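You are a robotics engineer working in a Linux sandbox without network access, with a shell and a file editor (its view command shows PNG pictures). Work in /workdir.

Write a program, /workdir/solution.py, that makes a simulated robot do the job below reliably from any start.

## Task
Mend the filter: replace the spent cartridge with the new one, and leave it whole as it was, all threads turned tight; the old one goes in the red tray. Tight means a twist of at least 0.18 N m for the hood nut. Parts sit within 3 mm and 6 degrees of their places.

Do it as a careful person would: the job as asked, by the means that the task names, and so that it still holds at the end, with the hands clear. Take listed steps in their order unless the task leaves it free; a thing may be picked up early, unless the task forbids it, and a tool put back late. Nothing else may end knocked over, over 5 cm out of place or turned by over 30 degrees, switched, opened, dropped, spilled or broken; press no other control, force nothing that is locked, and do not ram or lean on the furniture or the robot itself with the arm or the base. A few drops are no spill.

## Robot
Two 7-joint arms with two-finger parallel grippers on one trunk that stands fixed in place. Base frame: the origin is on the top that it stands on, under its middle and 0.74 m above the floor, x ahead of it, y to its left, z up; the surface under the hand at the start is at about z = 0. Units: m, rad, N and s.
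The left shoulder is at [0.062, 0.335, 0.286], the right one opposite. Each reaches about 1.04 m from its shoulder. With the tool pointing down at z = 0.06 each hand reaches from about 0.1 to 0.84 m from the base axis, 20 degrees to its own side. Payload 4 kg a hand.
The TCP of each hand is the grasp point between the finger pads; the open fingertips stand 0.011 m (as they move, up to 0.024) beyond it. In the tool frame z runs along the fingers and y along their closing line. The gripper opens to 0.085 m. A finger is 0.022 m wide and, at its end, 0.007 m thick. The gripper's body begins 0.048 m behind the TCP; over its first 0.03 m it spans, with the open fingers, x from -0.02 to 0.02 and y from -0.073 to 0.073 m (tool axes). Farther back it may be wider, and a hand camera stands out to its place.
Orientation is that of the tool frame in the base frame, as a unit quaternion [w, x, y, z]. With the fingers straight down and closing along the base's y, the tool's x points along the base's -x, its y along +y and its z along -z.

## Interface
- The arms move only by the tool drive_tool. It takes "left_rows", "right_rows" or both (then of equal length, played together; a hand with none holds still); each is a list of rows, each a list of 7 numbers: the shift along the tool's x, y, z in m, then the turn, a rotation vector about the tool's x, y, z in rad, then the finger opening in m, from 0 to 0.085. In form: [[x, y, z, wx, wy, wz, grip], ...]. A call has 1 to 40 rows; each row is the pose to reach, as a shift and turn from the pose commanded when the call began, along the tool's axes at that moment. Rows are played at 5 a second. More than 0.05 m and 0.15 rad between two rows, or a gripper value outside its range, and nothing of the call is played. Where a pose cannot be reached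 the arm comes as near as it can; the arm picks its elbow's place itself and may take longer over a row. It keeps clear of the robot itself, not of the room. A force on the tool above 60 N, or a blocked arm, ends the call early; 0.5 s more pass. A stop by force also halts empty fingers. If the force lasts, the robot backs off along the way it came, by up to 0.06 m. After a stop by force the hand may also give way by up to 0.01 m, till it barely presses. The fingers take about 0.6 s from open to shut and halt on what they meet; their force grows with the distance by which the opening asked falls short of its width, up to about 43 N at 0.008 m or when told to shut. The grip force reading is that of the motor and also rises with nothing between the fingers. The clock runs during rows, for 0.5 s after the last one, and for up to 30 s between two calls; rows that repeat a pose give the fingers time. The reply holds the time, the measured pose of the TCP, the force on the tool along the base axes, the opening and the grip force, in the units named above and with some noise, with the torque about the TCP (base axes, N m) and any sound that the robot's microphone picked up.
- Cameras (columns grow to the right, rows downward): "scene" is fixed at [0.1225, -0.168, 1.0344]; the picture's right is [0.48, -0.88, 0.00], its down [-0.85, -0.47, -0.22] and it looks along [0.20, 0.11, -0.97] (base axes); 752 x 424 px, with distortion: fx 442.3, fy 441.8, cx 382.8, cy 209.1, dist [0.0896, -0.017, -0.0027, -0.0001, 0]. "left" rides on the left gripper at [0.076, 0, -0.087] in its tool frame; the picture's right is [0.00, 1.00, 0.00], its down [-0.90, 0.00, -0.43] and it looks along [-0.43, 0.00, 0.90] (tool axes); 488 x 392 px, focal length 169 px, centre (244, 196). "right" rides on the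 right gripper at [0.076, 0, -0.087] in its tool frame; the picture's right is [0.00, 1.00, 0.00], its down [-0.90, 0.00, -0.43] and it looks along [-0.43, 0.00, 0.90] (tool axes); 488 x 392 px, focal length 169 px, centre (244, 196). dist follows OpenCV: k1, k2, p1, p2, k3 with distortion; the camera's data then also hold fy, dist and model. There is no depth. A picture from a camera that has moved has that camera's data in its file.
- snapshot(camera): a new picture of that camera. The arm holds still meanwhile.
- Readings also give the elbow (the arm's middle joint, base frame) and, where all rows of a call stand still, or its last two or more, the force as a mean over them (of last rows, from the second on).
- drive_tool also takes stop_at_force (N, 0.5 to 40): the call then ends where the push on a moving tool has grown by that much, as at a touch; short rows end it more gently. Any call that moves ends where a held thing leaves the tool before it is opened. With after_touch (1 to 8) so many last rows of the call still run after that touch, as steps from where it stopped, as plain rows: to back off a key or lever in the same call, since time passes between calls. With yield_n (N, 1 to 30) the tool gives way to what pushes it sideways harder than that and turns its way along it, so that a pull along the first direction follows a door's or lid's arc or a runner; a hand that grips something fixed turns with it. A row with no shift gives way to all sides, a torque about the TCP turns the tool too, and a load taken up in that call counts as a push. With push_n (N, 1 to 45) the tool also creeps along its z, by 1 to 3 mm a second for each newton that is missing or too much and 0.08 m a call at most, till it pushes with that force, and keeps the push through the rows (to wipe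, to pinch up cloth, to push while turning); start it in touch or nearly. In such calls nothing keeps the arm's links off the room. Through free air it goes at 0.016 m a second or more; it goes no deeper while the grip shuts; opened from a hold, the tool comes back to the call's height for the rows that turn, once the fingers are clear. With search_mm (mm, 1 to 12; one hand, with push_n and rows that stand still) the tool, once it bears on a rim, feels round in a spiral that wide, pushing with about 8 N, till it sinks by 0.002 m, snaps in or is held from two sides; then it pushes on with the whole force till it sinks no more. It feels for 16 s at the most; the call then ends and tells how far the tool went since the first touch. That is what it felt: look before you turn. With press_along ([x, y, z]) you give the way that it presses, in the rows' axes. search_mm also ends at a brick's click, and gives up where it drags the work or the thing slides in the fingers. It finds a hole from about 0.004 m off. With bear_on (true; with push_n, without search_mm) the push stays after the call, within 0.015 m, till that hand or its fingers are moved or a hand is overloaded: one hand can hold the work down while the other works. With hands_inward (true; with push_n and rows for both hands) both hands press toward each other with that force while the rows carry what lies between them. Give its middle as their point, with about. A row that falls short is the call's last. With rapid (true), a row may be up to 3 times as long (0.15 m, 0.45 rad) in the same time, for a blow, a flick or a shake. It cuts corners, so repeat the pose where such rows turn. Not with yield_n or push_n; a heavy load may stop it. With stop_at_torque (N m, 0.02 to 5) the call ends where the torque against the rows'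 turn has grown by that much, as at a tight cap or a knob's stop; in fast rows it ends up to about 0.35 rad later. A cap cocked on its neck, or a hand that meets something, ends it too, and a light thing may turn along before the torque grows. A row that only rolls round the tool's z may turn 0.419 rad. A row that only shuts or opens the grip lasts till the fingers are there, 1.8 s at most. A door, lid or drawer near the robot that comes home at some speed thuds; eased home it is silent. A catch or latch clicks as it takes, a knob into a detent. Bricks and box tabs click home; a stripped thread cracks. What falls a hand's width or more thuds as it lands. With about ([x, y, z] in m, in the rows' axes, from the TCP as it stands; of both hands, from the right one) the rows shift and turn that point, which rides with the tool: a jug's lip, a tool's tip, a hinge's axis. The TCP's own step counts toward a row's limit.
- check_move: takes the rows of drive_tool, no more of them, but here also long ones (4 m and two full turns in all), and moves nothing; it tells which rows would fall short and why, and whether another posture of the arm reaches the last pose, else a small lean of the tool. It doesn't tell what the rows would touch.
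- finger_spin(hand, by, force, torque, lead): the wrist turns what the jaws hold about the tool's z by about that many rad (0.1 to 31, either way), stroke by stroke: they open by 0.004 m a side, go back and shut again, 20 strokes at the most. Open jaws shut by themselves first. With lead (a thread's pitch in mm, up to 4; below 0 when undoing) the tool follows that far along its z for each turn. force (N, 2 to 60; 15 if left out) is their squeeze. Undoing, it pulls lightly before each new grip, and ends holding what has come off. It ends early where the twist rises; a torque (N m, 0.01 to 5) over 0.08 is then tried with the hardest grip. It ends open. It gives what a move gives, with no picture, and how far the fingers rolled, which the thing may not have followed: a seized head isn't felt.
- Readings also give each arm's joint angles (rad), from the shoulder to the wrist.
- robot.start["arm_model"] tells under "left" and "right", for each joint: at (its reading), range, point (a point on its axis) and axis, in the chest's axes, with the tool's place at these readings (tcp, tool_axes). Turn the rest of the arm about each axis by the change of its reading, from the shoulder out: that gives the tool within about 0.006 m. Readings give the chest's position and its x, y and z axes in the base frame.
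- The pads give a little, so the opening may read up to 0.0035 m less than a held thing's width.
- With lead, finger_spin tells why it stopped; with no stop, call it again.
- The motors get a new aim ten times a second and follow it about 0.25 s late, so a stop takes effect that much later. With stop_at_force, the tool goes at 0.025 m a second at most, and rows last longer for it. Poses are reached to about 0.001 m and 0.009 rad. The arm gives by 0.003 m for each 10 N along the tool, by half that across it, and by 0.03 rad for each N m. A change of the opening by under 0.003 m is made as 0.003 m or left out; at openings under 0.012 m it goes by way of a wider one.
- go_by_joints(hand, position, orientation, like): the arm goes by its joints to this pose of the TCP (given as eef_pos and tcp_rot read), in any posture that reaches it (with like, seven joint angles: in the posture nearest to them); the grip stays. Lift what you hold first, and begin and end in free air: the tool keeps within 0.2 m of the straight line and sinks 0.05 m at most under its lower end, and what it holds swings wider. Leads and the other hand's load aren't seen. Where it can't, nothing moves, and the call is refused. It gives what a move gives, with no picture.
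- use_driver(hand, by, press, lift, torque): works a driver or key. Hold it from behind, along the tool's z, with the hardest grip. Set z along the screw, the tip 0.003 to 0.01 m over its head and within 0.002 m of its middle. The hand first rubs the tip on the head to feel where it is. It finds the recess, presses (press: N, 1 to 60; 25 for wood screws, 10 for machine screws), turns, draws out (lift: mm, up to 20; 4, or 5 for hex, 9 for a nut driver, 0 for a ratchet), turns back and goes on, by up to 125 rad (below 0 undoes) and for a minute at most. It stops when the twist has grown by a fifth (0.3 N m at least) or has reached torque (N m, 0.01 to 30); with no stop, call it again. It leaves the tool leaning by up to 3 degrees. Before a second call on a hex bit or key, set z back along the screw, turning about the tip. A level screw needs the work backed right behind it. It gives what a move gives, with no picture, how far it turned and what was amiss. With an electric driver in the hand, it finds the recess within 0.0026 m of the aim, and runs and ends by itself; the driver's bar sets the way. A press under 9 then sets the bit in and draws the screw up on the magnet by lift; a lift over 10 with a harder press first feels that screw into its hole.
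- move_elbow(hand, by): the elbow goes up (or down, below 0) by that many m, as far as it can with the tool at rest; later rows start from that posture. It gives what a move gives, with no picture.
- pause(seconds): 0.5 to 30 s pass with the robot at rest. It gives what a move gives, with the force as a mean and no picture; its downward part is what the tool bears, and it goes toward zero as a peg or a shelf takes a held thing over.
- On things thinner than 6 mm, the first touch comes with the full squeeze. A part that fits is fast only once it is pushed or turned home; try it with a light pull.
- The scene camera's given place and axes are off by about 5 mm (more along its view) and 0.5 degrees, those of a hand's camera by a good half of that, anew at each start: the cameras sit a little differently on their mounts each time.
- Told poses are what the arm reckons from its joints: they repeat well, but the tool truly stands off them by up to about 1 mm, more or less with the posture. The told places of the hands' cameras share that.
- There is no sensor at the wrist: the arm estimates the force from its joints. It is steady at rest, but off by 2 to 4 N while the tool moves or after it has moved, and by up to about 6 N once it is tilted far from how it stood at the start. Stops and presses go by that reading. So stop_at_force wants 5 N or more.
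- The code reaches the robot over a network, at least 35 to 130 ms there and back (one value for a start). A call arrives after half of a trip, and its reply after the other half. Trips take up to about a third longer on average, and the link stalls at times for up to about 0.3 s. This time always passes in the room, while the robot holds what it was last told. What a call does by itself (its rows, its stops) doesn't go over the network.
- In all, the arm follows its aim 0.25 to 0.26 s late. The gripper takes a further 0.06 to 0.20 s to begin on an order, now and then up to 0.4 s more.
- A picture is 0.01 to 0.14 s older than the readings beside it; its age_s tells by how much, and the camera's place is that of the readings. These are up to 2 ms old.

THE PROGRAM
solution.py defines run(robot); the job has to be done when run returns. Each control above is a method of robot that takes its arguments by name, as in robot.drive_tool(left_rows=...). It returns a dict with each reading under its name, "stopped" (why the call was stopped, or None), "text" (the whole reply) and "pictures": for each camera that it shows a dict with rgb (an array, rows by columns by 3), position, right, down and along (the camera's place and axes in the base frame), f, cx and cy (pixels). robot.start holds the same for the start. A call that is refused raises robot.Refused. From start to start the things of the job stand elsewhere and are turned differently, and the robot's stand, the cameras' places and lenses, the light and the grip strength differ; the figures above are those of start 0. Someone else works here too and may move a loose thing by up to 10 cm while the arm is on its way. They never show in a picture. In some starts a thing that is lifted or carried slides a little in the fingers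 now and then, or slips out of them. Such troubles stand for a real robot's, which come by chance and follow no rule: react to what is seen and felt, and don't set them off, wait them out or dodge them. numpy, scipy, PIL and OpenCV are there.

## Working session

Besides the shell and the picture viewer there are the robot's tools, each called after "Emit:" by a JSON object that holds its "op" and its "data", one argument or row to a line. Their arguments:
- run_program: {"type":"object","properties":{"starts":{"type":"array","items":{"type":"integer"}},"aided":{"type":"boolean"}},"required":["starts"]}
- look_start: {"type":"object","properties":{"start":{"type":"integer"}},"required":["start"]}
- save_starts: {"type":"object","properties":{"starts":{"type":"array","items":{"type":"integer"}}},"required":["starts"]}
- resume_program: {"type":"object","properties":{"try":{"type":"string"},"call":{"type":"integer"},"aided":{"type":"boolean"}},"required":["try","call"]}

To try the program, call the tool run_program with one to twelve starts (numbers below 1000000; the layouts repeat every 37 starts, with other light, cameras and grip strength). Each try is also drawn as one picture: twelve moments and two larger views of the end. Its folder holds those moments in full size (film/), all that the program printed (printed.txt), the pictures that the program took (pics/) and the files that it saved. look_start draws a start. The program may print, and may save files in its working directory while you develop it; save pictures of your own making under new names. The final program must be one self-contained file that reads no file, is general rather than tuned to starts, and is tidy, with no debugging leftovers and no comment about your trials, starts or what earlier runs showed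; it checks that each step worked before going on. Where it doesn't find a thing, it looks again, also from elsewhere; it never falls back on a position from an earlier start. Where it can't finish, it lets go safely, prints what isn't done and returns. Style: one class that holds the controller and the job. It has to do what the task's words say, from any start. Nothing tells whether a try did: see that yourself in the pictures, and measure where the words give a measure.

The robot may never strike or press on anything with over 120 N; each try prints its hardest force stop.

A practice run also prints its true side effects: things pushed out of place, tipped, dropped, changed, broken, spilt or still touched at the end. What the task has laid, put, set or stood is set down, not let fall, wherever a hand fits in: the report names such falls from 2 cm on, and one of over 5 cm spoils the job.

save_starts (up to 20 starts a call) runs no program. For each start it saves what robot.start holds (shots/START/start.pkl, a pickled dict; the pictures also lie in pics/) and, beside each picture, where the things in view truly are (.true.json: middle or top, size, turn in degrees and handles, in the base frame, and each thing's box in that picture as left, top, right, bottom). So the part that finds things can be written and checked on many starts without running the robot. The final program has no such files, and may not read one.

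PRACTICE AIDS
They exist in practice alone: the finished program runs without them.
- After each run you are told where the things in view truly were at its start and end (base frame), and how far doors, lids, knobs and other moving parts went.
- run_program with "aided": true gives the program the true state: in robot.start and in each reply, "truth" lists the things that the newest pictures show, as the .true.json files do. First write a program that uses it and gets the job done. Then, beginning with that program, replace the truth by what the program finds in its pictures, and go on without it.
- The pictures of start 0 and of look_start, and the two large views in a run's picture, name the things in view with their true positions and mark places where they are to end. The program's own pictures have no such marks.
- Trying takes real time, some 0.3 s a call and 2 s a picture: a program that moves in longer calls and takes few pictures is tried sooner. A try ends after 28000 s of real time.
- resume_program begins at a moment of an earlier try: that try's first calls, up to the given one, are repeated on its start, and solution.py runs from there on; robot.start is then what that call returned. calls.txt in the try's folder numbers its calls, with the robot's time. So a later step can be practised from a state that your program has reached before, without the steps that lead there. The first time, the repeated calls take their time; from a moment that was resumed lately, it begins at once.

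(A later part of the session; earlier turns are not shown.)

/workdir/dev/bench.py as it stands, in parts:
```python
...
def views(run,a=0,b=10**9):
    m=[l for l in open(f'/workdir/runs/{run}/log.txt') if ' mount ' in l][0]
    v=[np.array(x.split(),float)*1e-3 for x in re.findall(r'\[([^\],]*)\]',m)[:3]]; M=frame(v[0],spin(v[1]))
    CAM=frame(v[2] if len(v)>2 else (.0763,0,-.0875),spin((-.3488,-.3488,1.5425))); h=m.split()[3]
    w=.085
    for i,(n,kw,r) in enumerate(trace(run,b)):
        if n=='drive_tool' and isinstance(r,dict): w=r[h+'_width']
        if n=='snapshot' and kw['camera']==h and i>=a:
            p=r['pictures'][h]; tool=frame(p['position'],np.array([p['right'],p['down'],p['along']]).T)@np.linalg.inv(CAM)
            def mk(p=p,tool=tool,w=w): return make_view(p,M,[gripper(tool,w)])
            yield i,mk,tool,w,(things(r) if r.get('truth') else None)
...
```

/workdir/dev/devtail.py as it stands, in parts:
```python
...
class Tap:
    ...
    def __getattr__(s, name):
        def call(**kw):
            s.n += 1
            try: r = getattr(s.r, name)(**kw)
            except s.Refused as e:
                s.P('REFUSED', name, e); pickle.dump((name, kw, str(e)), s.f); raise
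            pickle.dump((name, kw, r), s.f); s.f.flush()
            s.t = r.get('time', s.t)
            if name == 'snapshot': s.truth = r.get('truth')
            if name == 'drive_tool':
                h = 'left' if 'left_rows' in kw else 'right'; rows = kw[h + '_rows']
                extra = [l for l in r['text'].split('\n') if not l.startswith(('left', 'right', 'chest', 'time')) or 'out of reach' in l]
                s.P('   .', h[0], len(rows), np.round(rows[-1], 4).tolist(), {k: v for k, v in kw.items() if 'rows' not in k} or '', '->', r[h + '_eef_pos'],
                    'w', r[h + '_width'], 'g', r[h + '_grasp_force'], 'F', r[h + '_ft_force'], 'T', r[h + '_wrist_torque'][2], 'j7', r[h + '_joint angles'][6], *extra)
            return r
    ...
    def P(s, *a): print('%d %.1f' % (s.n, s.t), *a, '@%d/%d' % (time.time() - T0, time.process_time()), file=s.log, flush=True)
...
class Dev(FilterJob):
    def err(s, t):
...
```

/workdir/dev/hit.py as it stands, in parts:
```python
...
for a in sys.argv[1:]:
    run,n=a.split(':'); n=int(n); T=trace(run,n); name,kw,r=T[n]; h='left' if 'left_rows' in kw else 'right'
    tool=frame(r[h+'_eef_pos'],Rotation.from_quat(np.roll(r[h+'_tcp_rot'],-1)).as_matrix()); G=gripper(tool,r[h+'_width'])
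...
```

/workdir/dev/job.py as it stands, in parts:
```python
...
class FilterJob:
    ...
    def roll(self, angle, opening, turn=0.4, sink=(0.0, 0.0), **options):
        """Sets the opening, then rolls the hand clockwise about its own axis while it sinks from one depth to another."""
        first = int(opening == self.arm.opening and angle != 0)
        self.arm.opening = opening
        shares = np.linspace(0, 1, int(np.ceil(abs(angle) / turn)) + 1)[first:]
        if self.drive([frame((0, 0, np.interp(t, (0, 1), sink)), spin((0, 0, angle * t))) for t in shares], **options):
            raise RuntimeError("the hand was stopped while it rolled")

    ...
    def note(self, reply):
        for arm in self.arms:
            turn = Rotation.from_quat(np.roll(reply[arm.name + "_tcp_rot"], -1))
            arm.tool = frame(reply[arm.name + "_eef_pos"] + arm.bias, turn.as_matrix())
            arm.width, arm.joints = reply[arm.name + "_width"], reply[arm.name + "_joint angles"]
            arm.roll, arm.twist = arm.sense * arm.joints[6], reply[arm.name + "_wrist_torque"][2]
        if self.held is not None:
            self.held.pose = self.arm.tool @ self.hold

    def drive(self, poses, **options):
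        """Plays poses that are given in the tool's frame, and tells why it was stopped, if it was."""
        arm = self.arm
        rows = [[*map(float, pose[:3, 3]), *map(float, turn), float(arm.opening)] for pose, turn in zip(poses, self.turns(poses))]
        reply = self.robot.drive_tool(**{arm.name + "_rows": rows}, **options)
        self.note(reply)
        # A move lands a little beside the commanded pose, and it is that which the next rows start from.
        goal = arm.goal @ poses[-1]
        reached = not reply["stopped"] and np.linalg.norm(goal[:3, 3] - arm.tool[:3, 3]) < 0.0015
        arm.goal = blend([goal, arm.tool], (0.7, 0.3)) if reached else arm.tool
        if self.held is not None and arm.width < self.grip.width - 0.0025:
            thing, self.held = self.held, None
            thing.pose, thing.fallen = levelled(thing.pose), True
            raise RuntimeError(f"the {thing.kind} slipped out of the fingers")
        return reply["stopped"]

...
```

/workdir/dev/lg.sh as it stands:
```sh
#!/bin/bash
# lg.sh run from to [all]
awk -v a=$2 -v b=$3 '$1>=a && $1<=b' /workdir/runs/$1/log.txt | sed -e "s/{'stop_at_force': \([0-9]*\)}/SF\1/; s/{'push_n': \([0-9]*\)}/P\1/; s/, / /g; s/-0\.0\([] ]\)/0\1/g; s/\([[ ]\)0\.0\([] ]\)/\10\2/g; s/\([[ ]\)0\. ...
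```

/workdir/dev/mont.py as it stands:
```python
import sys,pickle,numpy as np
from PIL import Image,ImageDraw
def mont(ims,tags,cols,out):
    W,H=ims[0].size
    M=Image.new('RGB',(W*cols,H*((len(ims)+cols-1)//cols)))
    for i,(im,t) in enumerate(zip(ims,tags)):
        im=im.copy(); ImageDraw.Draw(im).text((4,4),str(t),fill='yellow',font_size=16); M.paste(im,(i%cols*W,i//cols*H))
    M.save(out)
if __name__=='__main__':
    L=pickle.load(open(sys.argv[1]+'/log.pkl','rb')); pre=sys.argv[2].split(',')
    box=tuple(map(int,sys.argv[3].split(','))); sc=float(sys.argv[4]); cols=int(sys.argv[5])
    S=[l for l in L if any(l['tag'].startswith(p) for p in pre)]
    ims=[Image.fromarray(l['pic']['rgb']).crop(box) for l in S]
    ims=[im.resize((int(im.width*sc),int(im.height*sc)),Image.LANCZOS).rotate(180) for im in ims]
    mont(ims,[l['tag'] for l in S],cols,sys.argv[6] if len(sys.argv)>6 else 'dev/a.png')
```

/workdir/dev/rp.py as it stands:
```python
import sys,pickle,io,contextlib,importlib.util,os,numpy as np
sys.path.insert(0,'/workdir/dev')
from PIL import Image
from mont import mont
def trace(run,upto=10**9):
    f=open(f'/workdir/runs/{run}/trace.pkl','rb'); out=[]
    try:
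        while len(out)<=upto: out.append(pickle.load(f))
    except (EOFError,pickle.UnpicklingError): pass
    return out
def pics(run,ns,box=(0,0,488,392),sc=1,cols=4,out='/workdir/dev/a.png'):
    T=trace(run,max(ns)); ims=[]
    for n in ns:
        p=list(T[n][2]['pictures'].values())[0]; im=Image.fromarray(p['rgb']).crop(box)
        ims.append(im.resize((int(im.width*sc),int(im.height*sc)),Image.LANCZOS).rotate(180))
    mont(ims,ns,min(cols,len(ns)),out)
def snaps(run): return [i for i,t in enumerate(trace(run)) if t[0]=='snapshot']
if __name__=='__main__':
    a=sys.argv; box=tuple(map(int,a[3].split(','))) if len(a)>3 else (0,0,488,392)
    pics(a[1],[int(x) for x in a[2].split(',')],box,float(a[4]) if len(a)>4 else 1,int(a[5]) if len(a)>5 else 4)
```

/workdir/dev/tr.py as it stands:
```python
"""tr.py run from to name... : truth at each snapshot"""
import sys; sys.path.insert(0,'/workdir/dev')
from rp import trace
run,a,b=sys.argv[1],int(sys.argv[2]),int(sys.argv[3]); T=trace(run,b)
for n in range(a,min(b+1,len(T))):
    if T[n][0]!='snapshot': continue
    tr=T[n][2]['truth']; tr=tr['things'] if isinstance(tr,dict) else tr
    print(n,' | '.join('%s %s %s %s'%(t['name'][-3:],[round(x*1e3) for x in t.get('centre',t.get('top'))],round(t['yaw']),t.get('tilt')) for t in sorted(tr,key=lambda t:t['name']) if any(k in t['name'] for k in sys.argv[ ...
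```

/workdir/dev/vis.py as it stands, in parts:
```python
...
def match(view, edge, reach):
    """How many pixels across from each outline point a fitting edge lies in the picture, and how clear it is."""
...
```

```bash
cd /workdir && cat > dev/t31.py <<'EOF'
"""true place of held parts in the tool frame, and the estimate's error: t31.py kind runs..."""
import sys,re,glob; sys.path.insert(0,'/workdir/dev')
from rp import trace
import numpy as np
from scipy.spatial.transform import Rotation as R
kind=sys.argv[1]
for run in sorted(x.split('/')[-1] for p in sys.argv[2:] for x in glob.glob('/workdir/runs/'+p) if '_start' in x):
    T=trace(run); L=open(f'/workdir/runs/{run}/log.txt').read().split('\n'); step=''; out=[]; last=None
    for l in L:
        m=re.match(r'(\d+) \S+ STEP (.*) @',l)
        if m: step=m[2]
        if ' drive' in l: continue
        m=re.match(r'(\d+) \S+ +(hold|gauge) (\w+).*?\[(.*?)\].*?ERR \[(.*?)\] yaw \S+ tilt (\S+)',l)
        b=re.match(r'(\d+) \S+ +bear (\w+) (\w+).*\[(.*)\]',l)
        if not step.startswith('put the') or 'spent' in step: continue
        if b and b[3].startswith(kind):
            out.append('B'+b[2][0]+b[4].split()[-1]); 
            if b[2]=='True' or len(out)>16: print(run[1:].replace('_start',':'),' '.join(out[:16])); out=[]; step='' 
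        if not m: continue
        n=int(m[1]); r=next(t for t in T[n::-1] if t[0]=='drive_tool'); h='left' if 'left_rows' in r[1] else 'right'; r=r[2]
        Q=R.from_quat(np.roll(r[h+'_tcp_rot'],-1)).as_matrix(); est,err=(np.array(eval(m[k])) for k in (4,5))
        true=(est-err-np.array(r[h+'_eef_pos'])*1e3)@Q; e=err@Q
        if m[2]=='gauge' and m[3].startswith(kind) and r[h+'_grasp_force']>5: out=['P(%.1f %.1f|%.1f)'%(true[0],true[2],e[0])]
        elif m[2]=='hold' and m[3].startswith(kind): out.append('(%.1f %.1f|%.1f %.1f%s)'%(true[0],true[2],e[0],e[2],' t'+m[6] if float(m[6])>1 else ''))
        elif m[2]=='gauge' and m[3]=='tub' and out and len(out)<7 and out[-1][0]=='(' and len(out)>3: out[-1]+='s%.1f'%e[0]
EOF
python dev/t31.py nut '023_*' '026_*' '027_*' | sed 's/-0\./-./g; s/\([(| s]\)0\./\1./g' | cut -c1-200
```

```text
23:10 P(.6 30.3|-.3) (.8 31.3|-.6 -.2) (-.4 30.6|.2 .7) (.2 30.6|-.4 .5)s-.6 BT-.4
23:10 P(.6 28.9|.3) (-.3 26.0|-.8 2.0) (-.4 26.7|-.3 1.4) (.6 26.4|-1.2 1.6)s1.2 BT-1.8
23:12 P(.3 29.2|.2) (-.0 29.5|-.1 .7) (.2 29.7|-.3 -.2) (-.5 29.7|-.0 .2)s.5 BT-.3
23:12 P(.1 29.2|.9) (-.2 29.5|-.1 1.9) (.7 29.5|-1.0 1.7) (.1 29.4|-.7 1.8)s.7 BT-2.
23:18 P(.6 29.8|-.7) (.2 30.7|-1.4 1.5) (-.0 30.1|-1.4 1.9) (.8 30.1|-1.8 1.6)s.2 BT-1.3
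23:18 P(-.2 30.0|-.5) (-.3 30.6|-1.8 1.7) (-.3 30.0|-2.0 1.9) (-.7 30.9|-1.4 1.2)s-1.3 BT-2.
23:29 P(-.7 29.8|1.2) (-.6 30.4|.6 .1) (-.7 29.8|.4 .7) (-.0 30.1|.1 .2)s.6 BF6.4 (-.5 30.1|.8 .8)s.9 BF5.2 (-.7 30.3|.5 .8) BF5.2 (-1.1 29.8|1.1 1.3) BF5.2 (-.6 30.1|.2 1.0) BT-.9
23:29 P(-.4 30.4|1.0) (-.4 31.0|1.0 .2) (-.1 30.4|.2 .9) (-.3 31.0|.5 .7)s1.5 BT-.8
23:3 P(-.7 29.7|.4) (.0 30.2|-1.0 .4) (-.0 30.6|-1.4 -.0) (-.6 30.6|-1.1 .3)s-.5 BT-.6
23:3 P(-1.0 29.8|.4) (-.7 30.7|-.9 -.1) (-1.3 30.2|-.7 .6) (-.9 30.4|-1.0 .6)s.1 BT-.7
23:30 P(.1 29.4|-.1) (.9 29.4|-.5 -.0) (.2 29.9|-.1 -.0) (.5 29.5|-.3 .2)s.6 BT-.3
23:30 P(-.2 29.5|-.2) (-.4 30.3|-1.0 -.2) (-.2 29.9|-.9 .7) (-.5 29.4|-.7 .9)s-.1 BT-.3
23:35 P(-.2 29.5|-.4) (-.3 30.2|-.3 .2) (.3 29.4|-.6 .8) (-.3 29.3|-.6 1.0)s.3 BT-.3
23:35 P(-.5 29.6|-.0) (-.2 30.1|-.5 .4) (.6 29.6|-.9 1.0) (-.1 30.0|-.4 .1)s-.7 BT-.1
23:7 P(-.5 29.8|1.1) (-.5 30.0|-.2 .5) (-1.0 29.6|.3 .8) (-.2 29.9|-.0 .9)s.3 BT-.8
23:7 P(.4 29.7|.5) (.3 30.2|-.7 2.4) (.0 30.7|-1.5 1.8) (.7 30.6|-2.0 2.1)s.2 BF5.5 (-.0 30.2|-1.1 2.6)s.3 BF5.6 (.4 30.1|-1.8 3.0) BT-3.
23:9 P(-.8 29.5|.8) (-.3 29.5|-.6 .6) (-.9 29.4|-.4 .7) (-.1 29.9|-.6 .3)s.1 BT-.6
23:9 P(-.5 29.9|.6) (-.6 30.9|.9 -.3) (.3 29.8|-.2 .8) (-.1 30.5|.3 .0)s.2 BT-.4
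26:0 P(-.4 29.4|-.2) (-.5 29.9|-.6 .0) (-.5 29.7|-.8 .6) (.3 30.1|-1.4 .1)s-1.7 BT-.5
26:0 P(-.1 29.6|-.7) (-.3 29.2|-.4 .8) (.2 29.7|-1.1 .4) (.0 29.9|-.7 .3)s-.4 BT-.7
26:1 P(-.6 29.4|.1) (.1 30.5|-.4 .2) (.1 29.2|-1.3 2.6) (-.0 30.4|-1.2 1.7)s1.1 BT-2.5
26:1 P(.3 29.5|.3) (.4 29.5|-.1 .6) (.4 30.1|-.1 .3) (.4 30.2|-.2 .6)s-.1 BT-1.2
26:11 P(-.1 29.4|1.1) (-.4 29.7|-.1 .4) (-.8 29.7|.2 .6) (-.2 29.8|-.4 .9)s.5 BT-.6
26:11 P(.2 30.1|.3) (-.2 30.6|.1 .2) (.1 30.5|-.8 .4) (-.2 30.7|-.3 .2)s-.9 BT-.3
26:13 P(.4 29.1|.5) (.0 29.4|.4 .2) (.2 29.3|.0 .3) (.5 29.7|.0 -.4)s.5 BT0.2
26:13 P(1.2 30.0|-.1) (.3 29.8|-.3 .8) (.0 30.2|-.1 .5) (.2 30.5|-.3 .5)s.3 BT-.7
26:14 P(-.2 29.8|.7) (-.0 30.1|-.7 2.2) (-.6 30.8|-.3 1.3) (-.2 30.3|-.3 1.6)s.9 BT-1.4
26:14 P(-.0 29.3|.7) (-.2 29.8|.6 .2) (.5 30.0|-.3 -.1) (.7 29.7|-.3 .6)s.2 BT-.8
26:15 P(.5 29.4|-.3) (.4 29.8|-.3 .4) (-.2 29.9|-.2 .6) (-.5 29.6|.1 1.0)s1.4 BT-.8
26:15 P(.1 29.5|.2) (.0 29.7|.3 .4) (-.2 29.7|-.5 .3) (.0 29.5|-.7 1.1)s.7 BF5.9 (.4 30.3|-1.2 .4)s.4 BF5.8 (-.4 30.1|-.3 .5) BT-.7
26:16 P(-.4 29.2|1.0) (.5 29.3|-1.0 1.1) (.4 29.2|-1.1 1.0) (-.1 30.1|-.8 .8)s.2 BT-1.
26:16 P(.3 29.4|.2) (-.0 30.3|.1 -.2) (.4 30.0|-.5 .6) (.5 29.9|-.8 .7)s.0 BT-.8
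26:2 P(-.0 30.1|.2) (.1 30.3|.0 .4) (.1 29.9|-.1 .7) (.7 30.2|-.6 .6)s-.2 BT-.6
26:2 P(-.2 29.6|-.1) (-.3 30.5|.1 -.3) (.4 29.6|-.7 .6) (.2 29.7|-.2 .5)s-.4 BT0.1
26:4 P(-.3 29.3|-.6) (-.2 29.9|-.6 -.1) (-.2 29.8|-.7 -.0) (-.3 29.6|-.5 .1)s-1.4 BT0.2
26:4 P(.5 29.2|-.5) (1.0 30.1|-1.2 -.6) (-.2 29.7|-.3 -.3) (-.1 29.1|-.3 .5)s-.8 BT-.1
26:5 P(.1 29.2|-.6) (-.4 29.5|.0 .5) (-.4 29.5|.9 .1) (.5 30.1|-1.5 1.5)s-.8 BT-1.6
26:5 P(.6 29.0|-.6) (-.2 29.0|-.0 .8) (-.4 29.4|-.0 -.1) (-.1 29.2|-.3 .2)s-.3 BT0.1
26:8 P(-1.3 30.1|.0) (-.9 30.1|-1.3 2.1) (-1.7 30.6|-1.2 1.6) (-.8 30.0|-1.6 1.8)s-.6 BT-1.5
26:8 P(-1.1 30.0|.1) (-.5 30.7|-.5 -.4) (-1.1 30.6|-1.3 1.3) (-1.6 30.5|-1.0 1.2)s-.1 BF5.6 (-.8 30.5|-1.7 1.7 t2)s.0 BT-1.7
27:17 P(.0 29.7|-1.2) (.6 27.9|-1.9 1.6) (.6 27.4|-1.6 1.9) (.3 27.6|-3.0 3.5)s-.3 BF4.4 (-.1 27.9|-2.4 2.9)s-.5 BF4.7 (.4 27.4|-2.6 3.2) BF3.8 (.2 27.2|-2.1 3.5) BF4.8 (.8 27.1|-2.3 3.5) BT-3.1
27:19 P(.1 29.2|-.6) (-.4 29.7|-.3 .5) (-.5 29.3|-.7 .6) (-.0 30.2|-.7 -.2)s.1 BT-.3
27:19 P(-1.1 29.8|.2) (-1.4 29.8|.1 .9) (-.8 30.0|-.5 .6) (-.9 30.2|-.6 .4)s-.7 BT-.6
27:20 P(.1 30.3|-.2) (-.5 31.0|.7 -.0) (-.2 30.5|.1 .9) (.0 30.9|-.2 .8)s-.0 BT-1.2
27:20 P(-.3 29.9|.0) (.2 30.1|-1.8 1.9) (.2 30.2|-1.9 2.2) (.8 29.7|-3.4 4.1)s-.9 BF4.2 (.4 30.5|-3.3 3.2)s-1.0 BF4.4 (-.1 29.7|-2.4 3.7) BF4.8 (.5 30.0|-2.6 3.2) BT-3.
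27:21 P(-.7 29.9|.9) (-.1 29.9|-1.1 2.6) (.1 30.8|-2.0 1.8) (.6 30.1|-3.8 4.1)s-.4 BF3.6 (.2 29.9|-3.5 4.1)s-.6 BT-4.2
27:21 P(-.1 29.7|.6) (-.1 29.3|.7 .9) (-.5 29.7|.1 1.1) (.0 29.7|-.3 1.1)s1.3 BF6.1 (.3 30.3|-.4 .8)s1.5 BF6.9 (-.3 30.0|-.2 1.3) BF6.1 (.0 30.5|-.6 1.2) BF6.5 (-.3 29.8|-.5 1.9) BT-1.8
27:22 P(-.8 29.4|1.4) (-1.0 29.8|1.6 .4) (-1.0 29.8|1.4 .7) (-.9 30.2|1.3 -.1)s.5 BT-.1
27:22 P(.0 29.7|1.4) (.4 30.2|.6 .5) (-.4 30.3|1.2 .2) (-.6 29.9|1.6 .9)s1.4 BT-.6
27:23 P(.4 29.8|.3) (.1 30.7|.3 .2) (.7 30.8|-.2 .3) (.9 30.6|-.6 .8)s1.0 BF5.1 (.8 30.0|-.7 1.7)s1.1 BT-2.7
27:23 P(-1.2 29.0|.7) (-.9 29.7|-.2 -.0) (-.3 29.2|-.9 1.4) (-.4 29.9|-1.0 1.0)s-.3 BT-1.6
27:24 P(-1.1 29.9|1.3) (-1.0 30.9|-1.2 1.6) (-.9 30.1|-1.4 2.3) (-1.5 30.3|-.6 2.1)s.7 BT-1.9
27:24 P(-.5 30.5|1.0) (-.1 30.6|.6 1.0) (-1.1 31.1|.8 1.0) (-.4 30.6|-1.2 3.4)s1.5 BT-3.
27:25 P(.4 29.7|.5) (.5 30.3|.3 .2) (.7 30.0|-.4 .7) (.5 30.3|-.3 .3)s.2 BT-.2
27:25 P(-.7 29.3|.9) (-.7 29.4|.3 .7) (-.1 29.2|-.0 .5) (-.6 29.8|.6 .1)s.9 BT-.1
27:26 P(-.2 29.9|.9) (-.5 30.3|1.2 -.1) (-.5 30.7|1.2 -.6) (.0 30.7|.8 -.4)s1.0 BT0.1
27:26 P(.6 29.2|-.2) (-.1 29.2|.3 1.0) (-.6 29.7|.5 .1) (-.4 29.5|.2 .7)s.7 BF6.4 (.7 29.5|-.6 .8)s.7 BT-.7
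27:27 P(.7 29.3|.2) (.3 27.5|-1.1 1.4) (.4 27.3|-1.0 1.0) (.8 27.0|-1.4 1.9)s-.0 BF4.9 (.6 27.1|-1.4 1.4)s-.0 BF4.9 (.1 26.9|-.3 1.3) BT-1.1
27:27 P(-.2 29.2|.6) (-.6 29.1|.5 .7) (-.0 29.7|-.3 .2) (-.4 29.9|-.4 .4)s.0 BT-.7
27:28 P(-.8 29.8|.4) (-1.1 30.2|.7 -.1) (-.8 29.6|.0 .7) (-.8 29.7|.4 .5)s.9 BT-.3
27:28 P(-.1 29.4|.8) (-.0 29.5|.4 .9) (-.1 29.8|.4 .5) (.4 29.7|-.3 .9)s.6 BT-.7
27:6 P(-.0 29.4|-.9) (-.3 29.6|-.5 .5) (.3 29.6|-.5 .8) (-.7 29.6|.4 .4)s.5 BT-.3
27:6 P(.1 28.7|-.9) (.6 29.3|-1.2 .1) (.7 28.8|-1.1 .1) (.5 28.8|-1.0 .5)s-.9 BT-.3
```

```bash
cd /workdir && cat > dev/t32.py <<'EOF'
"""slides of held parts: t32.py runs..."""
import sys,re,glob; sys.path.insert(0,'/workdir/dev')
from rp import trace
import numpy as np
from scipy.spatial.transform import Rotation as R
np.set_printoptions(precision=1,suppress=True)
for run in sorted(x.split('/')[-1] for p in sys.argv[1:] for x in glob.glob('/workdir/runs/'+p) if '_start' in x):
    T=trace(run); last=None; r=None
    for n,t in enumerate(T):
        if t[0]=='drive_tool' and not isinstance(t[2],str):
            h='left' if 'left_rows' in t[1] else 'right'; r=t[2]
            if r[h+'_grasp_force']<5: last=None
        if t[0]!='snapshot' or r is None or r[h+'_grasp_force']<5: continue
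        tr=t[2]['truth']; tr=tr['things'] if isinstance(tr,dict) else tr
        Q=R.from_quat(np.roll(r[h+'_tcp_rot'],-1)).as_matrix(); p=np.array(r[h+'_eef_pos'])
        c=[((np.array(x['centre'])-p)@Q*1e3,x) for x in tr if 'centre' in x and ('nut' in x['name'] or 'hood' in x['name'] or 'cartridge' in x['name'])]
        if not c: continue
        v,x=min(c,key=lambda c:np.linalg.norm(c[0]*(1,1,.3)))
        if last is not None and last[1]['name']==x['name'] and np.linalg.norm(v-last[0])>1.9: print(run,last[2],n,x['name'],last[0],v-last[0],'tilt',last[1].get('tilt'),x.get('tilt'),'w',last[3],r[h+'_width'])
        last=v,x,n,r[h+'_width']
EOF
python dev/t32.py '023_*' '026_*' '027_*'; for k in new hood; do python dev/t31.py $k '026_*' '027_*' | sed 's/-0\./-./g; s/\([(| s]\)0\./\1./g' | cut -c1-200; done
```

```text
023_start10 397 400 hood nut [ 0.6 -0.1 28.9] [-0.8  0.2 -2.9] tilt 0 0 w 0.0243 0.024
023_start12 353 355 hood nut [-1.1  0.2 28.9] [ 1.1  0.  -1.6] tilt 0 0 w 0.0256 0.026
023_start3 151 154 fan hood [-0.2 -0.4  6.2] [-0.6  0.5  4.5] tilt 0 0 w 0.0619 0.0619
023_start3 170 173 spent cartridge [ 1.9 -0.2 33. ] [0.3 0.4 6.3] tilt 0 0 w 0.05 0.05
023_start30 208 214 new cartridge [ 3.2  0.5 33.2] [0.6 0.2 9.9] tilt 0 0 w 0.05 0.05
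026_start0 169 172 fan hood [-0.7  0.1  5.9] [0.1 0.3 5.8] tilt 0 1 w 0.0624 0.0621
026_start0 191 193 spent cartridge [-0.  -2.  33.3] [-0.1  0.1  6.1] tilt 0 1 w 0.05 0.05
026_start1 488 490 hood nut [ 1.1 -0.3 28.9] [-0.1  0.3 -2.1] tilt 0 0 w 0.0252 0.0241
026_start15 131 134 hood nut [-0.5 -0.2 29.5] [-0.3  0.3  5.4] tilt 1 2 w 0.024 0.024
026_start2 197 199 new cartridge [ 2.9  1.  33.1] [-2.  -0.3 -0.4] tilt 0 0 w 0.0501 0.0501
026_start4 133 136 hood nut [-1.4  0.8 29.6] [ 0.4 -1.8  0.4] tilt 1 1 w 0.024 0.024
026_start4 470 472 hood nut [ 0.5  1.3 28.8] [ 0.7 -0.2 -2. ] tilt 0 0 w 0.026 0.0252
026_start5 483 485 hood nut [-1.  -0.5 28.6] [-0.6  0.2 -2. ] tilt 0 0 w 0.0252 0.0239
027_start17 236 239 hood nut [ 0.  -0.6 29.7] [ 0.6  0.6 -1.8] tilt 0 0 w 0.024 0.024
027_start17 414 416 hood nut [ 0.9  0.  28.9] [-0.3  0.1 -2. ] tilt 0 0 w 0.0257 0.0245
027_start17 704 706 hood nut [-1.  -1.1 30. ] [ 0.5  0.8 -2.2] tilt 0 1 w 0.024 0.024
027_start17 760 762 hood nut [-0.6 -0.4 30.4] [ 0.3  0.2 -4. ] tilt 0 0 w 0.024 0.024
027_start19 176 178 spent cartridge [ 1.7 -0.1 32.6] [ 0.9 -0.3  5. ] tilt 0 0 w 0.0502 0.0502
027_start19 487 489 hood nut [ 0.1 -0.1 29. ] [ 0.  0. -2.] tilt 0 0 w 0.0257 0.0241
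027_start22 133 136 hood nut [ 0.4 -1.3 29.6] [-1.3  1.8 -0.4] tilt 0 0 w 0.024 0.024
027_start22 193 196 new cartridge [ 2.9  1.4 33.1] [-1.8 -1.2  0.3] tilt 0 0 w 0.0499 0.0499
027_start23 202 204 new cartridge [ 1.  -0.9 33.2] [-0.8 -1.1  4.6] tilt 1 0 w 0.0501 0.0501
027_start23 250 253 fan hood [-0.  -0.8 21.6] [-0.6  1.3  5.8] tilt 180 180 w 0.0619 0.0619
027_start23 414 416 hood nut [-1.2 -0.3 30.4] [-0.2  1.  -2.5] tilt 1 1 w 0.0241 0.0241
027_start24 68 71 hood nut [-0.9 -1.4 31. ] [-0.6  2.1 -0.2] tilt 1 1 w 0.024 0.024
027_start24 133 136 hood nut [-1.  -1.  31.5] [-1.3  1.5 -0.2] tilt 1 1 w 0.024 0.024
027_start24 286 289 hood nut [-1.1  0.8 29.9] [ 0.1 -1.7  1. ] tilt 0 0 w 0.024 0.024
027_start25 151 154 fan hood [0.8 0.3 5.9] [-0.7 -0.4  2.8] tilt 0 0 w 0.0619 0.0619
027_start27 134 137 hood nut [-1.3  0.3 28.7] [1.9 0.1 0.3] tilt 1 1 w 0.0239 0.0239
027_start27 243 245 fan hood [0.4 0.1 5.2] [ 0.9 -0.3  4.1] tilt 0 0 w 0.0621 0.0621
027_start27 259 262 hood nut [ 0.7  0.5 29.3] [-0.4 -0.8 -1.8] tilt 0 1 w 0.0244 0.0239
26:0 P(-2.2 32.5|-.1) (-2.1 32.9|-1.3 -.2) (-2.3 33.1|-1.0 -.1) (-2.8 32.7|-.6 .1)s-1.6 BT0.
26:1 P(2.4 33.3|-.5) (2.3 33.1|.0 .0) (2.9 33.1|-.5 -.2) (2.9 33.3|-.2 -.4)s.5 BT0.1
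26:11 P(2.7 33.2|.4) (2.8 33.0|-.9 .9) (2.6 32.5|-1.0 .5) (2.4 32.8|-.5 .1)s-.3 BT0.4
26:13 P(1.7 33.9|-.3) (1.7 33.9|-1.2 .6) (1.8 34.2|-.9 .1) (1.2 33.5|.1 .1)s1.0 BT0.5
26:14 P(2.5 33.6|-.3) (2.1 33.9|.1 -.2) (2.1 33.6|-.3 .1) (2.0 33.4|.0 .4)s.5 BT0.
26:15 P(-1.2 32.9|-.4) (-2.0 32.4|.2 .4) (-1.5 33.3|-.7 -.2) (-1.8 33.3|-.3 -.2)s.8 BT-.1
26:16 P(-2.5 33.3|.1) (-2.2 33.3|-1.4 .3) (-2.7 33.4|-.7 -.0) (-3.1 33.3|-.0 .2)s.6 BT-.2
26:2 P(2.7 32.8|-.1) (2.9 33.1|-1.3 .4) (.8 32.7|-.4 .8) (1.2 33.4|-.8 -.2)s.5 BT0.2
26:4 P(-1.3 32.7|-.9) (-1.9 32.1|-.4 .5) (-2.8 32.8|-.1 .4) (-3.1 33.1|.2 .2)s.7 BT-.4
26:5 P(-.5 33.0|.4) (-.6 33.6|-.5 -.0) (.7 32.8|-.7 1.0) (-.2 32.7|-.2 1.1)s.2 BT-.5
26:8 P(1.8 33.0|.6) (1.7 33.2|-1.2 .2) (1.4 33.1|-.8 .3) (1.0 33.3|-.5 -.0)s-.6 BT-.2
27:17 P(.3 32.5|.8) (.6 32.5|-1.0 -.5) (.1 32.2|-.4 -.5) (-.3 32.4|.1 -.9)s.1 BT1.
27:19 P(.5 33.3|.2) (.3 32.5|-.3 .9) (.1 32.9|-.3 .6) (.5 32.8|-1.1 .9)s-.5 BT-.7
27:20 P(-.1 33.5|1.2) (.4 33.7|-.6 .2) (.4 33.0|-.8 .5) (.3 33.5|-.6 -.0)s-.8 BT-.5
27:21 P(2.2 33.6|-.5) (1.7 32.9|.3 .8) (1.8 33.7|.9 -.1) (1.9 33.7|.5 -.1)s.7 BT0.
27:22 P(2.9 33.1|-.5) (1.0 33.4|.7 .2) (2.2 33.3|-1.2 .3) (2.2 33.0|-.8 .7)s-.1 BT-.5
27:23 P(.9 33.5|-.3) (1.0 33.2|-1.3 -.2) (.2 37.8|-.4 -1.0) (.3 37.1|-.8 .1)s-.3 BT0.1
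27:24 P(-.7 33.0|1.0) (.2 33.0|.6 -.3) (-.4 33.2|1.0 -.7) (-1.1 33.0|1.7 -.2)s.5 BT0.5
27:25 P(2.1 33.5|-.3) (1.8 33.0|.2 .6) (2.5 33.7|-.5 .5) (2.8 33.6|-.9 .3)s.5 BT-.2
27:26 P(-.3 33.8|.7) (.1 34.0|-1.1 -.2) (-.1 33.9|-.8 .1) (.4 33.7|-1.4 -.2)s-.6 BT0.2
27:27 P(-2.0 32.9|.5) (-1.0 32.9|-.4 .1) (-2.2 32.5|-.0 .7) (-1.8 33.2|-.6 -.0)s.3 BT-.1
27:28 P(.9 33.5|-1.4) (-.3 33.5|.5 .5) (.7 33.1|-.3 .9) (.4 33.9|-.2 .3)s.6 BT-.7
27:6 P(.8 32.9|-1.4) (.6 32.7|-1.6 .6) (.4 32.9|-1.1 .2) (.3 33.3|-1.2 -.1)s-.2 BT-.2
26:0 P(-.5 5.7|-.4) (-.1 5.5|-.6 -.1) (-.2 5.4|-.5 .1) (-.2 5.6|-.7 -.0)s-1.4 BT0.2
26:1 P(-.5 6.4|.3) (-.2 6.1|-.2 .2) (.1 6.6|-.5 -.6) (-.1 6.6|-.2 -.1)s-.9 BT-.1
26:11 P(-.0 6.3|1.1) (-.4 5.5|.8 .7) (-.1 6.2|.5 .3) (-.3 6.6|.9 .0)s.2 BT-.4
26:13 P(2.0 1.6|-1.7) (1.2 1.4|-.5 3.2 t3) (1.8 1.8|-1.4 2.6 t3) (1.9 1.9|-2.0 3.1 t3)s.6 BT-1.7
26:14 P(.5 6.7|.6) (.3 6.9|.7 -.3) (-.1 6.4|.9 .4) (.2 7.0|.5 -.2)s.1 BT0.
26:15 P(.3 5.5|.2) (.8 5.7|-.4 .1) (.9 5.6|-.3 .3) (.1 5.9|.4 -.2)s.1 BT-.2
26:16 P(-.2 6.0|.8) (.2 5.6|.2 .5) (.0 6.4|-.1 .2) (-.1 5.6|.3 .2)s-.8 BF19. (-.0 6.3|.2 .3)s-1.0 BF19.3 (.2 5.3|-.1 .8) BF20. (.1 6.2|.3 .0) BT-.3
26:2 P(.4 5.9|-.2) (-.2 5.9|.1 .1) (.1 5.0|-.2 .6) (1.2 5.3|-1.0 .6)s-.9 BT-.2
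26:4 P(.3 6.4|-.5) (.3 6.6|-.7 .1) (-.1 6.5|-.3 -.0) (.2 6.0|-.5 .4)s-1.1 BT-.3
26:5 P(.0 5.9|-.4) (-.3 6.3|-.2 -.2) (-.2 5.8|-.5 .3) (-.6 5.9|-.2 .4)s-.4 BT0.1
26:8 P(-.2 6.4|-.4) (-.8 6.6|.1 .6) (-.9 6.4|.3 .2) (-.8 6.0|.0 1.0)s-.3 BT-.8
27:17 P(.0 6.7|-.8) (-.5 6.4|-.5 .2) (-.8 7.3|-.8 -.5) (-.8 6.4|-.5 .0)s.2 BT1.7
27:19 P(.1 6.0|-.5) (.6 5.5|-.6 .4) (.3 6.5|-.5 -.5) (.1 5.9|-.3 .4)s-.7 BT0.1
27:20 P(-.5 6.6|.6) (.2 6.8|.4 .3) (-.4 6.1|1.1 .6) (-.4 7.0|1.1 .0)s.4 BT-.1
27:21 P(-1.0 7.3|.6) (-.2 6.9|-.7 .5) (-.1 6.8|-.8 1.1) (-.6 7.1|-.3 .1)s.0 BT0.5
27:22 P(-.7 4.9|1.0) (-1.2 5.2|1.4 -.0) (-.8 4.9|.9 .0) (-.4 5.4|.9 -.3)s.9 BT-.1
27:23 P(.1 5.5|.4) (.4 6.0|-.4 -.4) (-.0 5.9|-.1 -.2) (.2 5.1|-.4 .3)s-.3 BT0.3
27:24 P(-.7 6.1|1.6) (-.6 6.7|.8 -.1) (-.3 6.8|.7 -.6) (-.6 6.5|.7 .1)s-.2 BT-.1
27:25 P(-.5 6.5|.5) (.2 6.0|-.3 .5) (-.0 6.2|-.2 .1) (.8 6.4|-1.1 .0)s-.1 BT-.
27:26 P(-1.1 6.3|.6) (-.6 6.8|-.3 -.0) (.1 6.4|-.7 .1) (-.4 6.7|-.2 -.3)s-.2 BT-.1
27:27 P(1.0 5.5|-.2) (.4 5.3|.3 .5) (.4 5.2|.1 -.2) (1.3 9.3|-.2 -.1)s-.5 BT0.3
27:28 P(.2 5.9|.7) (.6 5.3|.4 .6) (.5 5.8|.3 .4) (.4 5.6|.4 -.0)s.7 BT0.5
27:6 P(.6 6.0|-.9) (.6 5.6|-1.1 .6) (.1 5.5|-.5 .5) (.7 5.8|-.8 .2)s-.3 BT-.
```

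```bash
cd /workdir && cat dev/turns.py; for r in 027_start26 027_start24 027_start6; do for w in first second; do :; done; done; n=$(grep "STEP set the filter" runs/027_start26/log.txt | cut -d' ' -f1); W=170 dev/lg.sh 027_start26 $((n-28)) $n all | sed 's/@.*//; s/tilt0.0//; s/ERR.*yaw/yaw/'
```

```text
import sys,re,glob,ast
for f in sorted(glob.glob('/workdir/runs/%s_start*/log.txt'%sys.argv[1])):
    out=[]; on=False; j=None
    for l in open(f):
        if ' STEP ' in l:
            if on: out.append('%.2f %s'%(tot/6.2832,' '.join(T[-7:])))
            on='tighten' in l; tot=0; T=[]
        m=re.search(r' \. [lr] \d+ (\[.*?\]) (.*?) ?->.* w (\S+) .* T (\S+) j7 (\S+)',l)
        if m and on:
            row=ast.literal_eval(m[1])
            if row[6]<.022 and row[5]>0: tot+=row[5]; T.append(m[4].replace('0.','.'))
            elif T and T[-1][0]!='(' and row[6]>.03: T.append('(%s)'%m[4].replace('0.','.'))
    print(f.split('/')[-2],' | '.join(out))
499 797.7 gauge tub [269.5 -85.8 33.0] -102.9  f0.64 yaw -103.0 tilt 0 
500 798.9 . l 2 [.0006 .0008 -.0069 .0022 .0039 -.0056 .0378] -> [.2565 -.1424 .1027] w .038 g .1 F [2.3 .6 -.2] T .07 j7 -1.595 
501 799.9 . l 1 [0 0 0 0 0 0 .021] -> [.2559 -.1422 .1026] w .026 g 20.8 F [1.6 .5 -.2] T .01 j7 -1.595 
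502 800.6 . l 1 [0 0 0 0 0 0 0] -> [.2559 -.1422 .1026] w .026 g 35.8 F [1.7 .6 -.2] T .07 j7 -1.595 
503 801.8 . l 3 [0 0 0 0 0 .21 0] P15 -> [.2556 -.1429 .1011] w .0256 g 33.4 F [-3.2 2.6 13.3] T .18 j7 -1.401 
504 801.8 spot 0 True [.92] tub [270.2 -85.7 33.0] -103.6  f0.79 yaw -103.0 tilt 0 
505 803.5 . l 3 [0 0 0 0 0 .21 0] P15 -> [.2552 -.1427 .0993] w .024 g 29.5 F [-3.0 2.6 14.8] T .58 j7 -1.22 
506 803.5 spot 0 True [.94] tub [270.4 -85.8 33.0] -103.6  f0.88 yaw -103.0 tilt 0 
507 805.5 . l 1 [0 0 0 0 0 0 .0378] -> [.2552 -.1426 .0992] w .038 g .1 F [.4 .5 1.2] T .29 j7 -1.218 
508 806.5 . l 2 [0 0 0 0 0 -.4131 .0378] -> [.2563 -.1426 .0927] w .038 g 0 F [-.1 .4 .3] T .13 j7 -1.585 
509 806.5 gauge tub [270.3 -85.8 33.0] -103.5  f0.60 yaw -103.0 tilt 0 
510 807.7 . l 2 [.0006 -.0005 -.01 -.0006 -.0028 -.0087 .0378] -> [.256 -.1416 .1025] w .038 g .1 F [1.0 .3 -.3] T -.02 j7 -1.599 
511 808.8 . l 1 [0 0 0 0 0 0 .021] -> [.2557 -.1418 .1026] w .026 g 21.4 F [2.7 -.7 -.3] T -.11 j7 -1.595 
512 809.6 . l 1 [0 0 0 0 0 0 0] -> [.2562 -.1415 .1026] w .026 g 36.2 F [2.1 -1.3 -.2] T -.09 j7 -1.599 
513 810.7 . l 3 [0 0 0 0 0 .21 0] P15 -> [.2558 -.1419 .1012] w .0256 g 33.9 F [-2.2 2.0 13.3] T .27 j7 -1.408 
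514 810.7 spot 0 True [.92] tub [270.6 -85.4 33.0] -104.2  f0.82 yaw -104.0 tilt 0 
515 812.5 . l 3 [0 0 0 0 0 .21 0] P15 -> [.2561 -.1419 .0994] w .024 g 29.6 F [-2.3 2.3 12.4] T .52 j7 -1.229 
516 812.5 spot 0 True [.93] tub [270.9 -85.6 33.0] -104.1  f0.84 yaw -104.0 tilt 0 
517 814.5 . l 1 [0 0 0 0 0 0 .0378] -> [.2558 -.1416 .0993] w .038 g 0 F [-.1 1.0 .4] T .31 j7 -1.223 
518 815.4 . l 2 [0 0 0 0 0 -.417 .0378] -> [.2558 -.1414 .0934] w .038 g 0 F [.3 1.8 1.2] T .16 j7 -1.597 
519 815.4 gauge tub [270.5 -85.3 33.0] -104.0  f0.68 yaw -104.0 tilt 0 
520 816.7 . l 2 [-.0002 -.0001 -.0095 -.0033 -.0022 -.0032 .0378] -> [.2561 -.1418 .1022] w .038 g 0 F [.5 1.7 2.1] T .05 j7 -1.606 
521 817.8 . l 1 [0 0 0 0 0 0 .021] -> [.2556 -.1416 .1021] w .026 g 21.6 F [0 1.6 1.9] T .01 j7 -1.606 
522 819.1 . l 1 [0 0 0 0 0 0 0] -> [.2556 -.1416 .1021] w .026 g 35.6 F [.3 1.9 2.0] T .03 j7 -1.607 
523 820.2 . l 3 [0 0 0 0 0 .21 0] P15 -> [.2555 -.1419 .101] w .0256 g 34.3 F [-3.2 4.4 14.3] T .19 j7 -1.417 
524 820.2 spot 0 True [.92] tub [273.3 -86.1 33.0] -106.8  f0.74 yaw -107.0 tilt 0 
525 822.5 . l 1 [0 0 0 0 0 0 .0378] -> [.2554 -.1418 .1009] w .0384 g 0 F [-.5 1.4 1.4] T .18 j7 -1.417 
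526 823.9 . l 4 [-.0003 -.0001 -.0386 .0009 -.0038 -.0003 .0378] -> [.2558 -.1415 .1337] w .0384 g .2 F [.1 1.6 .7] T 0 j7 -1.452 
527 824.8 . l 2 [-.0005 -.0002 -.0065 0 0 0 .0378] -> [.2553 -.1417 .1395] w .0384 g 0 F [.7 2.5 .4] T -.01 j7 -1.459 
527 824.8 STEP set the filter straight 
```

```bash
cd /workdir && n=$(grep "STEP set the filter" runs/027_start6/log.txt | cut -d' ' -f1); W=170 dev/lg.sh 027_start6 $((n-42)) $n all | sed 's/@.*//; s/tilt0.0//; s/ERR.*yaw/yaw/; s/ \. l//; s/spot 0 True//' | cut -d' ' -f1,3-; python dev/tr.py 027_start6 $((n-42)) $n nut | cut -c1-80
```

```text
458 3 [0 0 0 0 0 .21 0] P15 -> [.1958 -.092 .1025] w .0241 g 41.8 F [-.1 .7 15.0] T -.03 j7 1.34 
459  [.72] tub [226.8 -42.0 33.0] -122.0  f0.61 yaw -123.0 tilt 0 
460 3 [0 0 0 0 0 .21 0] P15 -> [.1957 -.0919 .1024] w .0241 g 42.4 F [-1.3 1.0 16.1] T -.09 j7 1.503 
461  [.82] tub [227.4 -42.4 33.0] -122.7  f0.38 yaw -123.0 tilt 0 
462 3 [0 0 0 0 0 .21 0] P15 -> [.1958 -.0919 .1024] w .0241 g 42.1 F [-.5 .9 16.3] T -.02 j7 1.667 
463  [.9] tub [227.4 -42.6 33.0] -122.8  f0.36 yaw -123.0 tilt 0 
464 3 [0 0 0 0 0 .21 0] P15 -> [.1958 -.0917 .1024] w .0241 g 41.8 F [-1.2 -.6 16.6] T -.16 j7 1.831 
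465  [.94] tub [227.4 -42.6 33.0] -122.8  f0.44 yaw -123.0 tilt 0 
466 3 [0 0 0 0 0 .21 0] P15 -> [.1958 -.0917 .1023] w .0241 g 42.2 F [-.7 .6 20.3] T -.01 j7 1.991 
467  [.95] tub [227.4 -42.8 33.0] -122.9  f0.51 yaw -123.0 tilt 0 
468 3 [0 0 0 0 0 .21 0] P15 -> [.1964 -.0912 .102] w .0241 g 42.0 F [.7 .4 11.1] T -.16 j7 2.152 
469  [.96] tub [228.8 -43.1 33.0] -124.1  f0.71 yaw -124.0 tilt 0 
470 1 [0 0 0 0 0 0 .0378] -> [.1964 -.091 .1019] w .038 g 0 F [.9 -2.1 1.2] T -.21 j7 2.155 
471 13 [0 0 0 0 0 -4.8278 .0378] -> [.196 -.0906 .0959] w .038 g 0 F [-.9 -2.2 .2] T -.22 j7 -1.607 
472 gauge tub [229.1 -42.9 33.0] -124.1  f0.80 yaw -124.0 tilt 0 
473 2 [-.0004 .001 -.0069 .0017 .001 -.0008 .0378] -> [.1965 -.0919 .1019] w .038 g .3 F [-.4 -1.6 -.7] T -.21 j7 -1.613 
474 1 [0 0 0 0 0 0 .021] -> [.1965 -.0918 .102] w .0249 g 21.0 F [-.8 -2.5 -.4] T -.22 j7 -1.62 
475 1 [0 0 0 0 0 0 0] -> [.1964 -.092 .1018] w .0249 g 42.5 F [-.8 -2.2 -.2] T -.26 j7 -1.62 
476 3 [0 0 0 0 0 .21 0] P15 -> [.1964 -.0919 .1012] w .0241 g 39.1 F [-1.7 1.6 16.3] T .06 j7 -1.452 
477  [.92] tub [228.7 -43.2 33.0] -124.0  f0.75 yaw -124.0 tilt 0 
478 3 [0 0 0 0 0 .21 0] P15 -> [.1991 -.091 .101] w .0241 g 39.2 F [0 1.2 12.8] T -.05 j7 -1.276 
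479  [.93] tub [238.7 -48.0 33.0] -133.5  f0.60 yaw -133.0 tilt 0 
480 1 [0 0 0 0 0 0 .0378] -> [.1991 -.0909 .101] w .038 g 0 F [-.8 -2.6 -.3] T -.27 j7 -1.274 
481 2 [0 0 0 0 0 -.4175 .0378] -> [.1965 -.0917 .0945] w .038 g .1 F [.7 -2.2 .4] T -.17 j7 -1.623 
482 gauge tub [238.8 -47.7 33.0] -133.6  f0.74 yaw -134.0 tilt 0 
483 2 [.0024 .0014 -.0085 0 0 -.0082 .0378] -> [.1989 -.0897 .1033] w .038 g 0 F [-.2 -2.3 0] T -.27 j7 -1.634 
484 1 [0 0 0 0 0 0 .021] -> [.1994 -.0902 .1034] w .0261 g 25.9 F [-.7 -1.9 .8] T -.17 j7 -1.639 
485 1 [0 0 0 0 0 0 0] -> [.1993 -.0901 .1033] w .0261 g 42.9 F [-.8 -1.5 .5] T -.14 j7 -1.637 
486 3 [0 0 0 0 0 .21 0] P15 -> [.199 -.0905 .1024] w .0255 g 40.8 F [-2.3 .1 13.3] T .1 j7 -1.464 
487  [.93] tub [239.8 -48.3 33.0] -134.7  f0.85 yaw -135.0 tilt 0 
488 3 [0 0 0 0 0 .21 0] P15 -> [.1991 -.0906 .101] w .0241 g 35.0 F [-2.3 0 13.2] T .19 j7 -1.288 
489  [.92] tub [239.8 -48.5 33.0] -134.8  f0.80 yaw -135.0 tilt 0 
490 1 [0 0 0 0 0 0 .0378] -> [.1991 -.0905 .101] w .038 g .2 F [.6 -1.0 1.0] T -.01 j7 -1.286 
491 2 [0 0 0 0 0 -.4159 .0378] -> [.1989 -.0904 .0948] w .038 g .1 F [-.3 -1.1 1.0] T -.12 j7 -1.637 
492 gauge tub [239.8 -48.5 33.0] -134.6  f0.77 yaw -135.0 tilt 0 
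493 2 [.0003 .0002 -.0077 -.0051 -.0031 -.0042 .0378] -> [.1992 -.0899 .1026] w .038 g .1 F [-.3 -2.5 -.1] T -.32 j7 -1.648 
494 1 [0 0 0 0 0 0 .021] -> [.1995 -.0902 .1024] w .0261 g 25.2 F [.4 -3.6 .2] T -.24 j7 -1.648 
495 1 [0 0 0 0 0 0 0] -> [.1995 -.0902 .1025] w .0261 g 43.3 F [.1 -3.0 .1] T -.22 j7 -1.648 
496 3 [0 0 0 0 0 .21 0] P15 -> [.2001 -.0902 .1015] w .0255 g 41.8 F [-1.8 -.4 13.0] T .05 j7 -1.475 
497  [.93] tub [242.9 -50.9 33.0] -138.0  f0.58 yaw -138.0 tilt 0 
498 1 [0 0 0 0 0 0 .0378] -> [.2001 -.0902 .1015] w .0383 g 0 F [-.4 -1.6 .4] T -.17 j7 -1.473 
499 4 [0 .0004 -.0379 -.0004 -.0039 -.0016 .0378] -> [.1996 -.0898 .1335] w .0383 g .1 F [-.9 -1.9 .4] T -.01 j7 -1.522 
500 2 [0 .0007 -.0063 .0061 -.0081 -.0072 .0378] -> [.2008 -.0904 .1401] w .0383 g .1 F [-1.1 -1.9 .5] T -.11 j7 -1.525 
500 STEP set the filter straight 
459 nut [259, 6, 72] -98 0 | nut [197, -92, 73] 139 0
461 nut [259, 6, 72] -98 0 | nut [197, -92, 73] 127 0
463 nut [259, 6, 72] -98 0 | nut [197, -92, 73] 115 0
465 nut [259, 6, 72] -98 0 | nut [197, -92, 72] 103 0
467 nut [260, 6, 72] -98 0 | nut [197, -92, 72] 91 0
469 nut [262, 5, 72] -100 0 | nut [197, -92, 72] 79 0
472 nut [262, 5, 72] -99 0 | nut [197, -91, 72] 79 0
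477 nut [262, 5, 72] -99 0 | nut [197, -92, 72] 74 0
479 nut [279, -6, 73] -109 0 | nut [200, -91, 72] 62 0
482 nut [279, -6, 72] -109 0 | nut [199, -90, 72] 62 0
487 nut [281, -8, 72] -110 0 | nut [200, -90, 72] 61 0
489 nut [281, -8, 72] -110 0 | nut [200, -90, 72] 61 0
492 nut [281, -8, 72] -110 0 | nut [200, -90, 72] 61 0
497 nut [286, -12, 72] -113 0 | nut [200, -90, 72] 57 0
```

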